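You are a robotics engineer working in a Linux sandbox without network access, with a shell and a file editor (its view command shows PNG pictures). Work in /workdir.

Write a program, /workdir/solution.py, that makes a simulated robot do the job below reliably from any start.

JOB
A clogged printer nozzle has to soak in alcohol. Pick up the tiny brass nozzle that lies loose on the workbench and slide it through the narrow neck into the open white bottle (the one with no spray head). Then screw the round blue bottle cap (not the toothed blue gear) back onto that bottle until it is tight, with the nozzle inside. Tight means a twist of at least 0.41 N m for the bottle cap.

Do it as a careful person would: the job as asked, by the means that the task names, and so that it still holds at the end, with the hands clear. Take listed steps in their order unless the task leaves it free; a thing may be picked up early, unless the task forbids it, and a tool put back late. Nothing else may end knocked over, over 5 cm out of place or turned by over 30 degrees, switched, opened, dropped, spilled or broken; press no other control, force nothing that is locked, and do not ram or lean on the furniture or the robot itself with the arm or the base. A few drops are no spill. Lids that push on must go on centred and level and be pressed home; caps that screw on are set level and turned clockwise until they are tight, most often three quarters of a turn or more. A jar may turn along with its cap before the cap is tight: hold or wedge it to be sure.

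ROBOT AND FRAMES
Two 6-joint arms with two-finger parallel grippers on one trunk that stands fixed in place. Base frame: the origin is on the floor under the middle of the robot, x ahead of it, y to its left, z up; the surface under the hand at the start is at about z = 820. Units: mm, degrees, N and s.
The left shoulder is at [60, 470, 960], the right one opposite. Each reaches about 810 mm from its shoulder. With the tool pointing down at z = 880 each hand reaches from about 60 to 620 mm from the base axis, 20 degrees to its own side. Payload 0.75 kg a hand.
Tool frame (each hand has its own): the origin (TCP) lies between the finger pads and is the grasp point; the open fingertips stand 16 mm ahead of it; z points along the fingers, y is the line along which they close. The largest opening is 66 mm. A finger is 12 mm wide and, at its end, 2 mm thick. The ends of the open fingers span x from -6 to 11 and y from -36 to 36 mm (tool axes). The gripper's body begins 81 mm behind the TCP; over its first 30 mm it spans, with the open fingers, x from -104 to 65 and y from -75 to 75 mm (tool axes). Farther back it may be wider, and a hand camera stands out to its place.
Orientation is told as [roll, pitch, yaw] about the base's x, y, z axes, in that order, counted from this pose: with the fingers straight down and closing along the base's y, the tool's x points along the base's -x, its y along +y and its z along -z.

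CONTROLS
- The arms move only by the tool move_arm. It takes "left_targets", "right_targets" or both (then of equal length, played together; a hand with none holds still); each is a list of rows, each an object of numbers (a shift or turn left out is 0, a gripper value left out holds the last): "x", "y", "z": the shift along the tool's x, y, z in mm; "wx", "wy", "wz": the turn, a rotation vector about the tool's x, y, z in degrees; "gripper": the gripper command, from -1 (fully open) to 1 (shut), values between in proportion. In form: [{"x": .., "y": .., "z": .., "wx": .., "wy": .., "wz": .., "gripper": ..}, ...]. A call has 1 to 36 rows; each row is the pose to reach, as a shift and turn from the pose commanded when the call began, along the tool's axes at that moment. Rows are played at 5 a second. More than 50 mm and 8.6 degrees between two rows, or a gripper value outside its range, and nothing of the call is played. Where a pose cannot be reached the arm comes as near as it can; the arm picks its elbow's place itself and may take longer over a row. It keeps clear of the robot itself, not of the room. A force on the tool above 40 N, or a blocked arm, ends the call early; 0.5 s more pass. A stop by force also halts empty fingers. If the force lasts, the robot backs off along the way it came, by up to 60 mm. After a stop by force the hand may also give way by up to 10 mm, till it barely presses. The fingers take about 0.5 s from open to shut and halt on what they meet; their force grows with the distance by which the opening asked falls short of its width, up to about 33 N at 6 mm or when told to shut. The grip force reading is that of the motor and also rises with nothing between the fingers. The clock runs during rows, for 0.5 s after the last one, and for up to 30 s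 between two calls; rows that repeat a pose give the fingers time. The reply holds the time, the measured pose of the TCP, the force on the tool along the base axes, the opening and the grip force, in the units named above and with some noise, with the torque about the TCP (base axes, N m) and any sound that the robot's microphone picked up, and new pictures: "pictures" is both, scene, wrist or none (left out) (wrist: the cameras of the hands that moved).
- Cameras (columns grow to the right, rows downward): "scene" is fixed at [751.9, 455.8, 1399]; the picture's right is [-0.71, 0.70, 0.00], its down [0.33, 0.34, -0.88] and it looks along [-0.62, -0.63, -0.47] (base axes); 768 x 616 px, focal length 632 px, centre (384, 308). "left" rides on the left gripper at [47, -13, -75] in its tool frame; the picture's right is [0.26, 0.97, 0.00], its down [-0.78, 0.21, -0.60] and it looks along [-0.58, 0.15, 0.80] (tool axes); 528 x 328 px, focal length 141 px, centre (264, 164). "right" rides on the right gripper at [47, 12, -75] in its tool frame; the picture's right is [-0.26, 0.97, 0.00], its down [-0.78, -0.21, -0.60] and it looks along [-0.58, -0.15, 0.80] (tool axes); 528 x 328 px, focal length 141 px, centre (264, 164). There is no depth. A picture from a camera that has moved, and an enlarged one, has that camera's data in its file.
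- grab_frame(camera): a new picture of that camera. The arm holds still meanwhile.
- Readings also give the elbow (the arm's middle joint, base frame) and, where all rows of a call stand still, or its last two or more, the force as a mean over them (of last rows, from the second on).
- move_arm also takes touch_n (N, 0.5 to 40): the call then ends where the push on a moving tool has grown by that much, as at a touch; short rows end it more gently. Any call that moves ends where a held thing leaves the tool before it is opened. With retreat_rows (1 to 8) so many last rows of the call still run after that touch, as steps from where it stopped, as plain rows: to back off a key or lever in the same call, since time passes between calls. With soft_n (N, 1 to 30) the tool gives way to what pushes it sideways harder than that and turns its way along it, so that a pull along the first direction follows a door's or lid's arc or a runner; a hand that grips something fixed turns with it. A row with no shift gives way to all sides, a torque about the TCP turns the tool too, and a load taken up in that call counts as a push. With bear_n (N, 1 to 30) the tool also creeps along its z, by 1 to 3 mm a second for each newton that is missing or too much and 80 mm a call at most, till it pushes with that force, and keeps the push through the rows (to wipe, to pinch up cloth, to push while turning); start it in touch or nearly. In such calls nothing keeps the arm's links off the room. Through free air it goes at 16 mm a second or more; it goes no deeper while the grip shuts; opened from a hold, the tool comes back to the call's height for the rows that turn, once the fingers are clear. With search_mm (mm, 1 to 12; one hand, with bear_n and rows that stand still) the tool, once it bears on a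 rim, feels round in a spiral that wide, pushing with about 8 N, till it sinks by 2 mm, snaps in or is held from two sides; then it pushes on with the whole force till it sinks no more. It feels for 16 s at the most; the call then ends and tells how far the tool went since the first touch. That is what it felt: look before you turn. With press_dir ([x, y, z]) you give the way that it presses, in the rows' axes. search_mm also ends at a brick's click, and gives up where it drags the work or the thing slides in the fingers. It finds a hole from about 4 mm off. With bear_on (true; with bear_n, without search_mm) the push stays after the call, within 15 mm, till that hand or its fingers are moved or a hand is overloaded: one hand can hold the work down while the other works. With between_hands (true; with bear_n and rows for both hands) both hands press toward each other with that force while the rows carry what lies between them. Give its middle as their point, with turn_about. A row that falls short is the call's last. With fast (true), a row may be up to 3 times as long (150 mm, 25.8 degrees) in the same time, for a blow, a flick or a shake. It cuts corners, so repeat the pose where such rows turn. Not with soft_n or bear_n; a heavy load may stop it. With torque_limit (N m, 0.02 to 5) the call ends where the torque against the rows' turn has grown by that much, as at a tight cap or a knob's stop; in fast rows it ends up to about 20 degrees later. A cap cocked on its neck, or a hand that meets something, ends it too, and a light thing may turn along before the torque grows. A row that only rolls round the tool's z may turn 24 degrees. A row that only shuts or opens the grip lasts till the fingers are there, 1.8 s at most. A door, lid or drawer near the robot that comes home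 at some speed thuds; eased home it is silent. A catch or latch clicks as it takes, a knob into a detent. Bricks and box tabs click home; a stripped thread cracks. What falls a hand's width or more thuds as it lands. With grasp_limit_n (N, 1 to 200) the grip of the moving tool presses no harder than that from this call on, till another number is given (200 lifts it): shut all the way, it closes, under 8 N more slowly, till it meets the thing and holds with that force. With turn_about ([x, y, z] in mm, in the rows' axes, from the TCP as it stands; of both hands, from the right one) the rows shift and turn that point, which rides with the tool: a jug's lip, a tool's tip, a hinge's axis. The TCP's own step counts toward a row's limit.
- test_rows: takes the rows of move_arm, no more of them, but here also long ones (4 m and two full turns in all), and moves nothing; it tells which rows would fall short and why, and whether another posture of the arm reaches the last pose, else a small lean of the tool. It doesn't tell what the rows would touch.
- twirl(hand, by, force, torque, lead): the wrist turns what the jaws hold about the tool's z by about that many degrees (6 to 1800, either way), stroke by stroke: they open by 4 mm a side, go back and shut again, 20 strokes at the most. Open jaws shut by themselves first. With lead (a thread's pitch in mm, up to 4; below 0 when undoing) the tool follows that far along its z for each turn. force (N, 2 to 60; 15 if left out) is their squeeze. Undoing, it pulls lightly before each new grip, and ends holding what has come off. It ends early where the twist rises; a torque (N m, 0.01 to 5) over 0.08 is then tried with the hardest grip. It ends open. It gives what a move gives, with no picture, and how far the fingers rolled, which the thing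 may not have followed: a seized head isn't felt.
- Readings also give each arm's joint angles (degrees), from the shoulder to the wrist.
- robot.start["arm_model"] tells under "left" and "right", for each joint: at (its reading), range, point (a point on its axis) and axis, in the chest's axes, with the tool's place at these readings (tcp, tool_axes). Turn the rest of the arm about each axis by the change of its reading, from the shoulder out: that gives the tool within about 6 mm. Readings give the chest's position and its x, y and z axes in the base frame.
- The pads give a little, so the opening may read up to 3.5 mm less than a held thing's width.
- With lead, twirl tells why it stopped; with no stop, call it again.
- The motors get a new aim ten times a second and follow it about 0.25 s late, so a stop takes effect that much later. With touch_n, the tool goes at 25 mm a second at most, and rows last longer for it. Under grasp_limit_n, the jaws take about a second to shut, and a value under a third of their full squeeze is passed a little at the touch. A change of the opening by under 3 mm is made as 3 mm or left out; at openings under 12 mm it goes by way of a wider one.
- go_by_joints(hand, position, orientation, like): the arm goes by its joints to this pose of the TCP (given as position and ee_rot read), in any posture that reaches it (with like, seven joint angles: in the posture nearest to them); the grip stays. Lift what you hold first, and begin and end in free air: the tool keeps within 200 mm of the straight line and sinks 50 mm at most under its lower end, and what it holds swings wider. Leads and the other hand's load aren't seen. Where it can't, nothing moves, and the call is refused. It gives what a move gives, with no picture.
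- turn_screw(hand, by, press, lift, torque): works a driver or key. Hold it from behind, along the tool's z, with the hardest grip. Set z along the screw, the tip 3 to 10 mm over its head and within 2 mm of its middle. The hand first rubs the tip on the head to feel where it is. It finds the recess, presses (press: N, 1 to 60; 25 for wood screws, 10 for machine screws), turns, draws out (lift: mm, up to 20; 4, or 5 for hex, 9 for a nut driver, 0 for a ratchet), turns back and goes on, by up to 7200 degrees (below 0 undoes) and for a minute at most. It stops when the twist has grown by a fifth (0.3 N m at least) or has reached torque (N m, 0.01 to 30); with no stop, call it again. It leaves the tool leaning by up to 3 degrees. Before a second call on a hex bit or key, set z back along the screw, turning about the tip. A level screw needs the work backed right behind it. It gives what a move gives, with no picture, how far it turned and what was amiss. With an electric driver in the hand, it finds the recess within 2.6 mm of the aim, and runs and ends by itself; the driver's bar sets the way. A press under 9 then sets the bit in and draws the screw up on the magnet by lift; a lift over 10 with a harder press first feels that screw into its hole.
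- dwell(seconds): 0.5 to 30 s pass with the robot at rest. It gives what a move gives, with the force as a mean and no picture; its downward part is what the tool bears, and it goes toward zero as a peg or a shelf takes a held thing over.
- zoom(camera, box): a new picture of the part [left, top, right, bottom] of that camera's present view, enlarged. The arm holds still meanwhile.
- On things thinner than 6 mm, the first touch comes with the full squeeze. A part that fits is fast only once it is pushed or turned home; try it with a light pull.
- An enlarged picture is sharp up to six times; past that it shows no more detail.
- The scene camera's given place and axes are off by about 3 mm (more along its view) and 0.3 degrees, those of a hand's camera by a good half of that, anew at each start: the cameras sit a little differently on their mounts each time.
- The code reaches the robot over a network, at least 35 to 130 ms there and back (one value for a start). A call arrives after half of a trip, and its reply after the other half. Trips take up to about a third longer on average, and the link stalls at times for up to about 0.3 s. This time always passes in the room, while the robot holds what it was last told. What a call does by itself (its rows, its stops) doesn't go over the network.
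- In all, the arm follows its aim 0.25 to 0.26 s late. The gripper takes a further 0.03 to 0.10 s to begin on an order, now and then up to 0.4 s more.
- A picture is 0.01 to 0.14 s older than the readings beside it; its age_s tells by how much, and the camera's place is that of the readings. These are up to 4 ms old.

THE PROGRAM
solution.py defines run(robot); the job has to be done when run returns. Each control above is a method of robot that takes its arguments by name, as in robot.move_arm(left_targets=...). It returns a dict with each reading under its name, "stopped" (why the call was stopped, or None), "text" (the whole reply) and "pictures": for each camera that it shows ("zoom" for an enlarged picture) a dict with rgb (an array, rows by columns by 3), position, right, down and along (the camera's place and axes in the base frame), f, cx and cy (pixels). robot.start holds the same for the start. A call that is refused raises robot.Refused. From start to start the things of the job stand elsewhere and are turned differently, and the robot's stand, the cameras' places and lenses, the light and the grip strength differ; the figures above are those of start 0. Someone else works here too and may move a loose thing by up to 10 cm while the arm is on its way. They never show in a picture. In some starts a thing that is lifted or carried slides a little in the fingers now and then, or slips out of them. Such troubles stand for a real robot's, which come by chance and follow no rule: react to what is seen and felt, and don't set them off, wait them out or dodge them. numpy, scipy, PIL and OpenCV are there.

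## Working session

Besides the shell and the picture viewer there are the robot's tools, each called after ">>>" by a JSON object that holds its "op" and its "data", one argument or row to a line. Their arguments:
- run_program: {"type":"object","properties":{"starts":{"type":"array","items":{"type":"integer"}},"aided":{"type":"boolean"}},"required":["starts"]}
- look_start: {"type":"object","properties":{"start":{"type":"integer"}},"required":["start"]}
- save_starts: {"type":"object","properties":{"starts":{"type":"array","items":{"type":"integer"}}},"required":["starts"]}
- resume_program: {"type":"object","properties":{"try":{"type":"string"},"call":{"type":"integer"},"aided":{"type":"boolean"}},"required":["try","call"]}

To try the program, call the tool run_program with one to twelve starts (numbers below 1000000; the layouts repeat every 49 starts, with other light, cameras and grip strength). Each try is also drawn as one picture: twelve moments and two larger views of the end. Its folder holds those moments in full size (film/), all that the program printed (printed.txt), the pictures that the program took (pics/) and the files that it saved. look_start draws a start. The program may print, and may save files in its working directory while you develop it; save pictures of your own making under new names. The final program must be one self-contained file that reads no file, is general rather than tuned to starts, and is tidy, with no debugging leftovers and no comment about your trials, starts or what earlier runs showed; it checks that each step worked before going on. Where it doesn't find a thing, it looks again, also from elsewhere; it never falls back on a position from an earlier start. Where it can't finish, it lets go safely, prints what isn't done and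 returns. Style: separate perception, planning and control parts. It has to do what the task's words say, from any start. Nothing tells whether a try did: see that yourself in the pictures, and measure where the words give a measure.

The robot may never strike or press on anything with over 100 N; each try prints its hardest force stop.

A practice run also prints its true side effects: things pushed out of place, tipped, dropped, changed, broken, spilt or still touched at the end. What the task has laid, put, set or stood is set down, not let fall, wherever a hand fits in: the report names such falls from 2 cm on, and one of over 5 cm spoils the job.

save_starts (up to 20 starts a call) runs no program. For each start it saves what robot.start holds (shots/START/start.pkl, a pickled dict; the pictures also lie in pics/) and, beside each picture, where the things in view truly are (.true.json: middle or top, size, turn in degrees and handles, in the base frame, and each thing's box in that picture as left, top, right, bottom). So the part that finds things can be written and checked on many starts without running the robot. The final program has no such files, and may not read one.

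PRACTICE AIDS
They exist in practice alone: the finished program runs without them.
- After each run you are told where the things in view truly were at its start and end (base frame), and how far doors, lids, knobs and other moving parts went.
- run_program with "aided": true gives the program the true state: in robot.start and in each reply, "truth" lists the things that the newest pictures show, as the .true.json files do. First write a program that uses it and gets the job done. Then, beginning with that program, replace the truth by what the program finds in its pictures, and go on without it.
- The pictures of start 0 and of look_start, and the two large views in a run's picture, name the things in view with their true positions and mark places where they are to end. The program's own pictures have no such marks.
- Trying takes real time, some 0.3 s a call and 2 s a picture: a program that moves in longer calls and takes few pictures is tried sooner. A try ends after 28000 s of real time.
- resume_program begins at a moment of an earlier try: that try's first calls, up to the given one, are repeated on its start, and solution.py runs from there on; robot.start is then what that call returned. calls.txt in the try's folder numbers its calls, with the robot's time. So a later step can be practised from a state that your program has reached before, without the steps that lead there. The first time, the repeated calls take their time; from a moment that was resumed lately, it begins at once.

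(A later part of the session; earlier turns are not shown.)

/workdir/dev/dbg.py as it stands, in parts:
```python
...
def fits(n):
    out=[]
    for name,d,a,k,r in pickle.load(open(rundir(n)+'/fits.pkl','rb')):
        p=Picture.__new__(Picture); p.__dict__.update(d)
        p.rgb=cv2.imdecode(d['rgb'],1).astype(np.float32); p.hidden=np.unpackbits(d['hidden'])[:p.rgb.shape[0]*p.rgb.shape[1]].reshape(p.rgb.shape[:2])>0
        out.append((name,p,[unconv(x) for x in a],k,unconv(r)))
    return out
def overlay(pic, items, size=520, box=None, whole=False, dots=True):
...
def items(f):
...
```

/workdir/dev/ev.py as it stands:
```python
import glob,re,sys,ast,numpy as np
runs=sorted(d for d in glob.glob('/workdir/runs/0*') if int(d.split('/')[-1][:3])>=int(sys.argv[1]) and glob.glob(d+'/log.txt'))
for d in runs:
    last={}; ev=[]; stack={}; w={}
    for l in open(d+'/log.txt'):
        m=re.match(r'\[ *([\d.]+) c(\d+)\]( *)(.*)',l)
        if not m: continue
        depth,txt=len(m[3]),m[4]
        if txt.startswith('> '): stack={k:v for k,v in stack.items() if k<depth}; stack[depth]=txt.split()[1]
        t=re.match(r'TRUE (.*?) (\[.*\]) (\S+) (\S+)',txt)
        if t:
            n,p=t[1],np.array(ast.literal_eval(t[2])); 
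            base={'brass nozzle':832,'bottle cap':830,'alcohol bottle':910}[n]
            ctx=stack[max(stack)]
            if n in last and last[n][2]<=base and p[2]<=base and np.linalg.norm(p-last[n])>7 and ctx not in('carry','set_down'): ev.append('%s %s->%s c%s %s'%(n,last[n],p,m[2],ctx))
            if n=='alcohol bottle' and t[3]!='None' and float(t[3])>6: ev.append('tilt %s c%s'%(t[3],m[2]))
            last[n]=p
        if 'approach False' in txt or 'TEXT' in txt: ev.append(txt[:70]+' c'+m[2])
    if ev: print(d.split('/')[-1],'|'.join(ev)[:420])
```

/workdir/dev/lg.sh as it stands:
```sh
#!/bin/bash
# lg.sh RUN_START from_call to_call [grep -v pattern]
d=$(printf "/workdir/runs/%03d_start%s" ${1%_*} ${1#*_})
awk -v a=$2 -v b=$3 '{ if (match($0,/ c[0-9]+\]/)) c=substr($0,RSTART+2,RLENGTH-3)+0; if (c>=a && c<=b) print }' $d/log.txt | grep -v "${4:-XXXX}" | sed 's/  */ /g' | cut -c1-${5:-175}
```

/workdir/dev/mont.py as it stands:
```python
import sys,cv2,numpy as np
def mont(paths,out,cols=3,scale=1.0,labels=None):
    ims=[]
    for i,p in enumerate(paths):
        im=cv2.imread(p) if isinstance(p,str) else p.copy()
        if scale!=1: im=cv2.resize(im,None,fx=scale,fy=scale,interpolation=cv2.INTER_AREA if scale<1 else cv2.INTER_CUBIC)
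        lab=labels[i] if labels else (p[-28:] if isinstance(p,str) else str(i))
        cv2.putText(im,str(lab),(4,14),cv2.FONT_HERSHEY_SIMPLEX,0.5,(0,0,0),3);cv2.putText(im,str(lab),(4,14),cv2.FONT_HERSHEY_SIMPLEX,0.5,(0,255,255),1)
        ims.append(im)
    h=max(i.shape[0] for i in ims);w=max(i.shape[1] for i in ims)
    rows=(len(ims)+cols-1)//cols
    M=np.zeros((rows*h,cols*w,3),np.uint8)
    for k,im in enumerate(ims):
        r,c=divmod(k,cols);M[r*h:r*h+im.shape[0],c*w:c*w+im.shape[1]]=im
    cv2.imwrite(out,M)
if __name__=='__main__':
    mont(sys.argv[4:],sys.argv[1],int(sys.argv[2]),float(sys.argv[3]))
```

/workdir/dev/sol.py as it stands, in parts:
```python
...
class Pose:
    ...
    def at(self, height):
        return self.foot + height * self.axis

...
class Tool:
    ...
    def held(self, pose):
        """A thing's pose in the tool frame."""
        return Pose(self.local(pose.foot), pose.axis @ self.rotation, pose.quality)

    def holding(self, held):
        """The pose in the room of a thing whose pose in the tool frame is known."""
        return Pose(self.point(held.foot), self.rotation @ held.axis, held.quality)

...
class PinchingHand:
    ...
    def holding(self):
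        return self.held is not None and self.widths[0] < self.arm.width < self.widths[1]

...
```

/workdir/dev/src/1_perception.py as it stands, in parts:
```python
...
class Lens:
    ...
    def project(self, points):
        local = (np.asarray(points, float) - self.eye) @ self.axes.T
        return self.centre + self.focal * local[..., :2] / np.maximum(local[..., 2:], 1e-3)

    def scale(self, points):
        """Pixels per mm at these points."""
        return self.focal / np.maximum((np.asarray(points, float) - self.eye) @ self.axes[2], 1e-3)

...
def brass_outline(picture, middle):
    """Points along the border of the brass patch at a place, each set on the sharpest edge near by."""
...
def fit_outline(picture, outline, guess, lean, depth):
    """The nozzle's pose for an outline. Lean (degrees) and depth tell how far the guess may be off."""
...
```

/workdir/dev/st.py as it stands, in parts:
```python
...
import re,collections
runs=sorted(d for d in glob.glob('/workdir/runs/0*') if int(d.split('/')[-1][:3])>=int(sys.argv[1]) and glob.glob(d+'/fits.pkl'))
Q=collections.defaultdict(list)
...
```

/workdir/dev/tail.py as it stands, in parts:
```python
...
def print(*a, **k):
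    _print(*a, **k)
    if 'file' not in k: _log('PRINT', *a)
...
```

View /workdir/runs/026_start34/film.png

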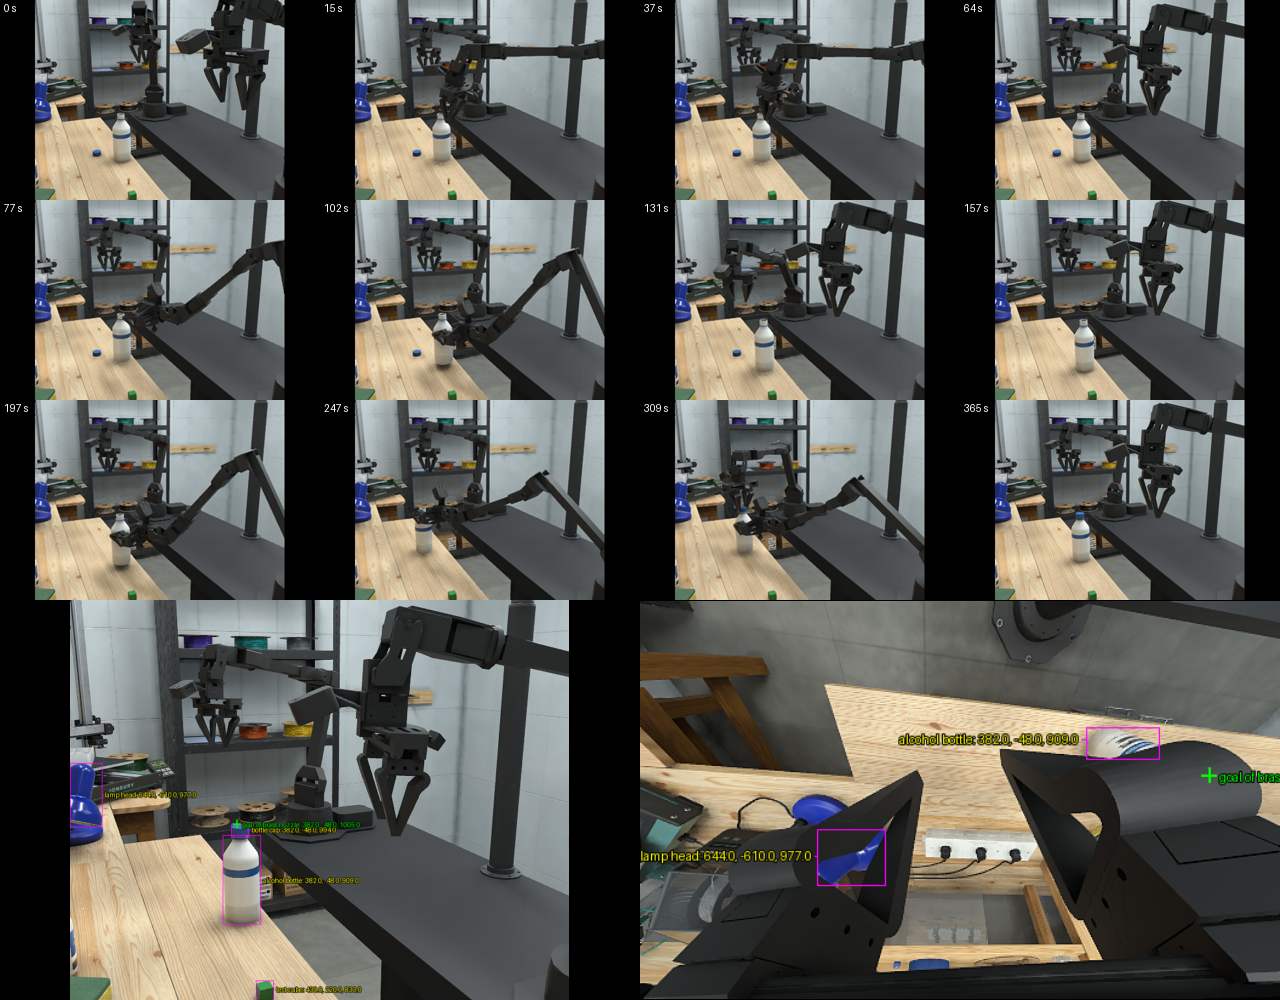

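```bash
cd /workdir/dev && c=$(grep "did not get down" ../runs/026_start34/log.txt | head -1 | sed 's/.* c\([0-9]*\)\].*/\1/'); ./lg.sh 26_34 $((c-14)) $((c+1)) "TRUE bottle cap" 165 | head -30; python ev.py 26; python st.py 26 | head -8
```

```text
[201.2 c172] move l to [403.8 -52. 953. ] err [0.7 0.6 0.4] rot 0.2 w 60.8 q [ 56. 33. 102. -0. -42. 1.]
[201.2 c173] TRUE alcohol bottle [407.0, -45.0, 924.0] 0 -61.0
[201.2 c173] = fit_bottle #58 hand Pose([400.4 -48.4 843.4] [-0.2 1.8 57.3] q0.62) moved [ 0. -0. 0.]
[201.2 c173] slid False Pose([110.1 -0.6 1.1] [-57.1 0.2 -4.7] q0.62)
[204.0 c174] move l to [408. -77.8 953. ] err [ 0.2 0.2 -0.6] rot 0.3 w 60.8 q [ 58. 37. 95. 0. -39. 1.]
[204.0 c175] TRUE alcohol bottle [411.0, -71.0, 923.0] 1 -62.0
[204.0 c175] = fit_bottle #59 hand Pose([404. -74.5 842.5] [-0.1 1.8 57.3] q0.64) moved [-0. -0.1 0. ]
[204.0 c175] slid False Pose([110. -0.5 1.1] [-57.1 0.2 -4.7] q0.64)
[206.9 c176] move l to [ 412.1 -103.5 953. ] err [-0.3 -0.3 -0.2] rot 0.4 w 60.8 q [ 58. 40. 88. -0. -35. 1.]
[206.9 c177] TRUE alcohol bottle [415.0, -97.0, 923.0] 1 -63.0
[206.9 c177] = fit_bottle #60 hand Pose([ 407.5 -100.5 842.9] [ 0. 1.7 57.3] q0.65) moved [-0. -0. 0.]
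[206.9 c177] slid False Pose([110. -0.5 1.2] [-57.1 0.1 -4.7] q0.65)
[209.6 c178] move l to [ 416.3 -129.2 952.9] err [ 1. 0.6 -1.6] rot 0.3 w 60.8 q [ 59. 44. 81. -0. -32. 1.]
[209.6 c179] TRUE alcohol bottle [420.0, -122.0, 922.0] 0 -64.0
[209.6 c179] = fit_bottle #61 hand Pose([ 413.5 -125.3 841.3] [-0.2 1.7 57.3] q0.63) moved [ 0. 0. -0.]
[209.6 c179] slid False Pose([110.1 -0.5 1.1] [-57.1 0.2 -4.7] q0.63)
[212.2 c180] move l to [ 420.5 -155. 953. ] err [ 0.2 -0.4 -0.6] rot 0.2 w 60.8 q [ 60. 48. 72. -0. -27. 1.]
[212.2 c181] TRUE alcohol bottle [424.0, -148.0, 923.0] 0 -65.0
[212.2 c181] = fit_bottle #62 hand Pose([ 416.9 -152.2 842.5] [-0.2 1.8 57.3] q0.64) moved [-0. -0. 0.]
[212.2 c181] slid False Pose([110. -0.5 1.2] [-57.1 0.2 -4.7] q0.64)
[212.2 c181] > set_down
[215.6 c182] move l to [ 420.6 -155.2 937.5] err [-1.2 -1. 1.3] rot 0.6 w 60.8 q [ 60. 50. 72. -1. -30. 1.]
[218.2 c184] grip l 66.0 -> 66.0 force 0.1
[218.2 c185] TRUE alcohol bottle [423.0, -150.0, 909.0] 0 -65.0
[218.2 c185] = fit_bottle #63 hand Pose([ 416.5 -153.4 828.7] [-0.5 1.6 57.3] q0.68) moved [ 0. -1.8 -0. ]
[218.2 c185] > grip
[219.7 c186] move l to [ 418.5 -155.6 938.3] err [ 0.5 1. -8.2] rot 1.0 w 66.0 q [ 60. 50. 72. -0. -28. 1.]
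[219.7 c186] !! grip the fingers did not get down beside the bottle
[219.7 c186] !! screw_cap_on the fingers did not get down beside the bottle
[219.7 c186] PRINT Setback: the fingers did not get down beside the bottle.
026_start27 turned 270.0 [0.01, 0.54, 0.61, 0.68] run 0.07 [] regrips 0 slid 1
026_start28 turned 265.0 [0.13, 0.09, 0.58, 0.7] run 0.09 [] regrips 0 slid 0
026_start29 turned 260.0 [0.05, 0.06, 0.04, 0.62] run 0.06 [] regrips 0 slid 0
026_start30 turned 275.0 [0.61, 0.54, 0.51, 0.68] run 0.08 [] regrips 0 slid 1
026_start31 turned 260.0 [0.05, 0.09, 0.08, 0.64] run 0.07 [] regrips 0 slid 2
026_start32 turned 260.0 [0.1, 0.11, 0.08, 0.63] run 0.07 [] regrips 0 slid 3
026_start33 turned 260.0 [0.1, 0.09, 0.1, 0.64] run 0.08 [] regrips 1 slid 0
026_start34 turned 270.0 [0.09, 0.54, 0.6, 0.67] run 0.09 [] regrips 0 slid 0
```

```bash
cd /workdir/dev && python st.py 25 | tail -n +17 | cut -c1-150; cat > low.py <<'E'
from dbg import *
L=[]
for d in sorted(glob.glob('/workdir/runs/0*')):
    b=d.split('/')[-1]
    if int(b[:3])<int(sys.argv[1]) or not glob.glob(d+'/fits.pkl'): continue
    run=b.lstrip('0').replace('start',''); F=fits(run)
    c=[(f[4].quality,i) for i,f in enumerate(F) if f[0]==sys.argv[2] and f[4] is not None]
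    if c: q,i=min(c); L.append((q,run,i,F[i])); L=sorted(L,key=lambda x:x[0])[:6]
mont([overlay(f[1],items(f),400) for q,run,i,f in L],'m1.png',3,labels=['%s #%d q%.2f'%(run,i,q) for q,run,i,f in L])
E
python low.py 25 fit_bottle
```

```text
('fit_bottle', 'hand', '', 'carry') 160 none 8 q [0.62 0.67 0.78] ['25_20#38', '25_22#63', '25_26#42', '25_26#46']
('fit_bottle', 'hand', '', 'confirm_bottle') 1 none 0 q [0.93 0.93 0.93] []
('fit_bottle', 'hand', '', 'find_cap') 3 none 1 q [0.71 0.72 0.78] 
('fit_bottle', 'hand', '', 'grip') 50 none 0 q [0.61 0.69 0.79] []
('fit_bottle', 'hand', '', 'seat') 235 none 0 q [0.7  0.88 0.92] []
('fit_bottle', 'hand', '', 'set_down') 35 none 1 q [0.65 0.73 0.81] ['25_22#50']
('fit_bottle', 'hand', '', 'slide_into_bottle') 55 none 0 q [0.68 0.76 0.86] []
('fit_bottle', 'hand', '', 'take') 146 none 0 q [0.6  0.7  0.84] []
('fit_bottle', 'hand', 'capped', 'carry') 116 none 5 q [0.67 0.7  0.79] ['25_22#100', '25_22#104', '25_25#89', '25_26#77']
('fit_bottle', 'hand', 'capped', 'check_seat') 16 none 0 q [0.75 0.8  0.82] []
('fit_bottle', 'hand', 'capped', 'grip') 5 none 0 q [0.76 0.76 0.78] []
('fit_bottle', 'hand', 'capped', 'grip_on_neck') 7 none 0 q [0.7  0.7  0.73] []
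('fit_bottle', 'hand', 'capped', 'set_down') 22 none 2 q [0.66 0.71 0.78] ['25_26#83', '25_26#84']
('fit_bottle', 'hand', 'capped', 'take') 4 none 0 q [0.7  0.71 0.8 ] []
('fit_bottle', 'scene', '', 'confirm_bottle') 74 none 1 q [0.65 0.86 0.9 ] ['25_24#36']
('fit_bottle', 'scene', '', 'find_bottle') 42 none 0 q [0.86 0.88 0.91] 
('fit_bottle', 'scene', 'capped', 'confirm_bottle') 1 none 0 q [0.83 0.83 0.83] []
('fit_bottle', 'scene', 'capped', 'find_bottle') 1 none 0 q [0.85 0.85 0.85] 
('fit_cap', 'hand', '', 'approach') 16 none 0 q [0.82 0.88 0.99] []
('fit_cap', 'hand', '', 'find_cap') 5 none 2 q [0.84 0.85 0.89] 
('fit_cap', 'hand', '', 'pick') 97 none 0 q [0.74 0.82 0.96] []
('fit_cap', 'scene', '', 'find_cap') 16 none 3 q [0.67 0.69 0.75] 
('fit_held_cap', 'hand', '', 'pick') 16 none 0 q [0.74 0.94 0.97] []
('fit_held_cap', 'hand', '', 'seat') 235 none 0 q [0.62 0.78 0.87] []
('fit_held_nozzle', 'hand', '', 'pick') 16 none 0 q [0.5  0.53 0.78] []
('fit_held_nozzle', 'hand', '', 'slide_into_bottle') 32 none 3 q [0.46 0.49 0.61] ['25_23#15', '25_25#14', '26_28#29']
('fit_nozzle', 'hand', '', 'approach') 16 none 0 q [0.68 0.7  0.8 ] []
('fit_nozzle', 'hand', '', 'pick') 99 none 0 q [0.64 0.76 0.85] []
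('fit_nozzle', 'hand', '', 'put_nozzle_in') 2 none 2 q  ['26_28#36', '26_33#21']
('fit_nozzle', 'scene', '', 'find_nozzle') 17 none 1 q [0.7  0.72 0.86] 
('fit_nozzle', 'scene', '', 'put_nozzle_in') 11 none 11 q  ['25_20#17', '25_22#17', '25_24#33', '25_25#19']
```

View /workdir/dev/m1.png

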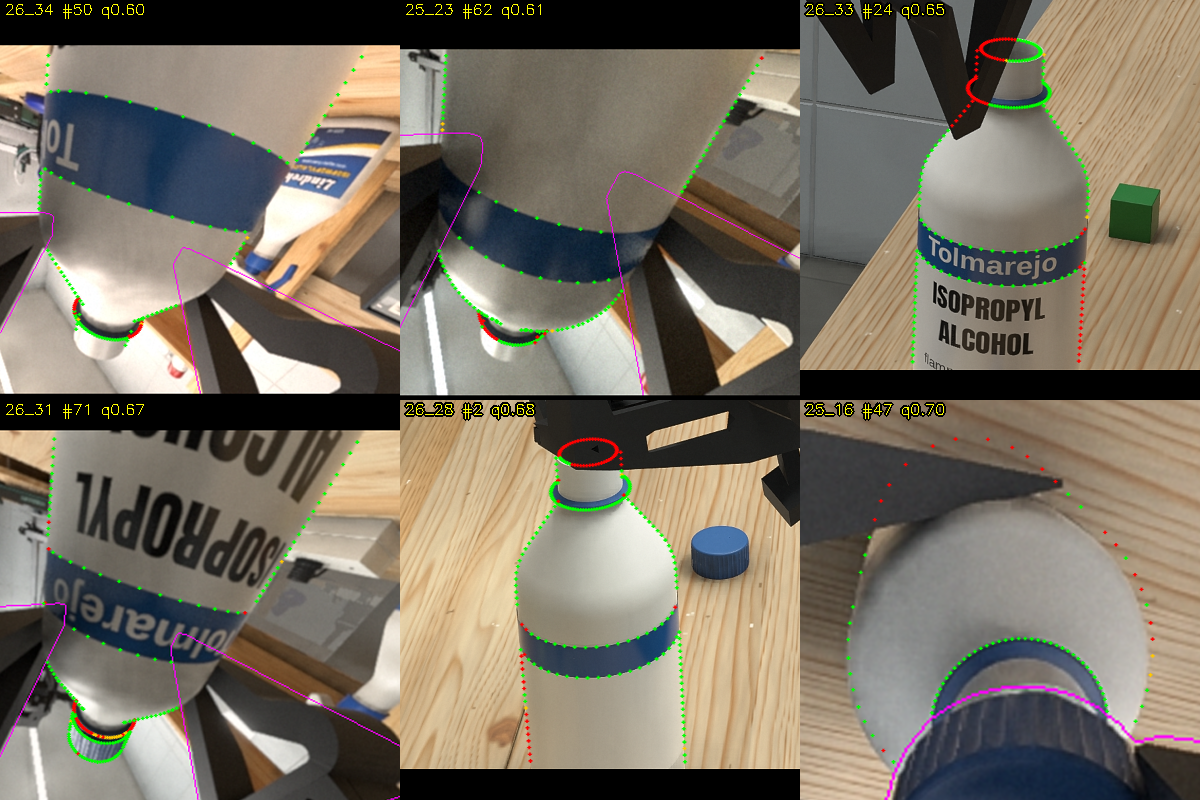

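```bash
cd /workdir/dev && cat > t4.py <<'E'
from dbg import *
ims=[]
for run,i in (('25_23',15),('25_25',14),('26_28',29)):
    F=fits(run); f=F[i]; name,p,a,k,r=f
    g=a[0].holding(a[1]); o=brass_outline(p,g.at(11)); ft=None if o is None else fit_outline(p,o,g,6.0,1.0)
    print(a[1],ft and a[0].held(ft))
    im=overlay(p,[(nz_edges,g)],400,dots=False,box=[*p.project(g.at(11)),20*p.scale(g.foot)]); 
    if o is not None:
        c=p.project(g.at(11)); k=400/(40*p.scale(g.foot))
        for q in o: cv2.circle(im,tuple(((q-c)*k+200).astype(int)),1,(0,255,0),-1)
    ims.append(im)
mont(ims,'m1.png',3)
E
python t4.py
```

```text
Pose(foot=array([ 7.23, -1.07, 24.54]), axis=array([-0.34,  0.05, -0.94]), quality=0.7064147078529363) Pose(foot=array([12.27, 11.39, 19.87]), axis=array([-0.49, -0.65, -0.58]), quality=0.0029522043910044492)
Pose(foot=array([11.07,  0.16, 22.65]), axis=array([-0.53, -0.03, -0.85]), quality=0.8143806474870356) Pose(foot=array([11.18, -0.26, 22.38]), axis=array([-0.53, -0.  , -0.85]), quality=0.013121148207194703)
Pose(foot=array([ 9.17,  0.15, 23.14]), axis=array([-0.36,  0.01, -0.93]), quality=0.8290814015402985) Pose(foot=array([11.24,  0.2 , 21.62]), axis=array([-0.47, -0.  , -0.89]), quality=0.20579633349314375)
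```

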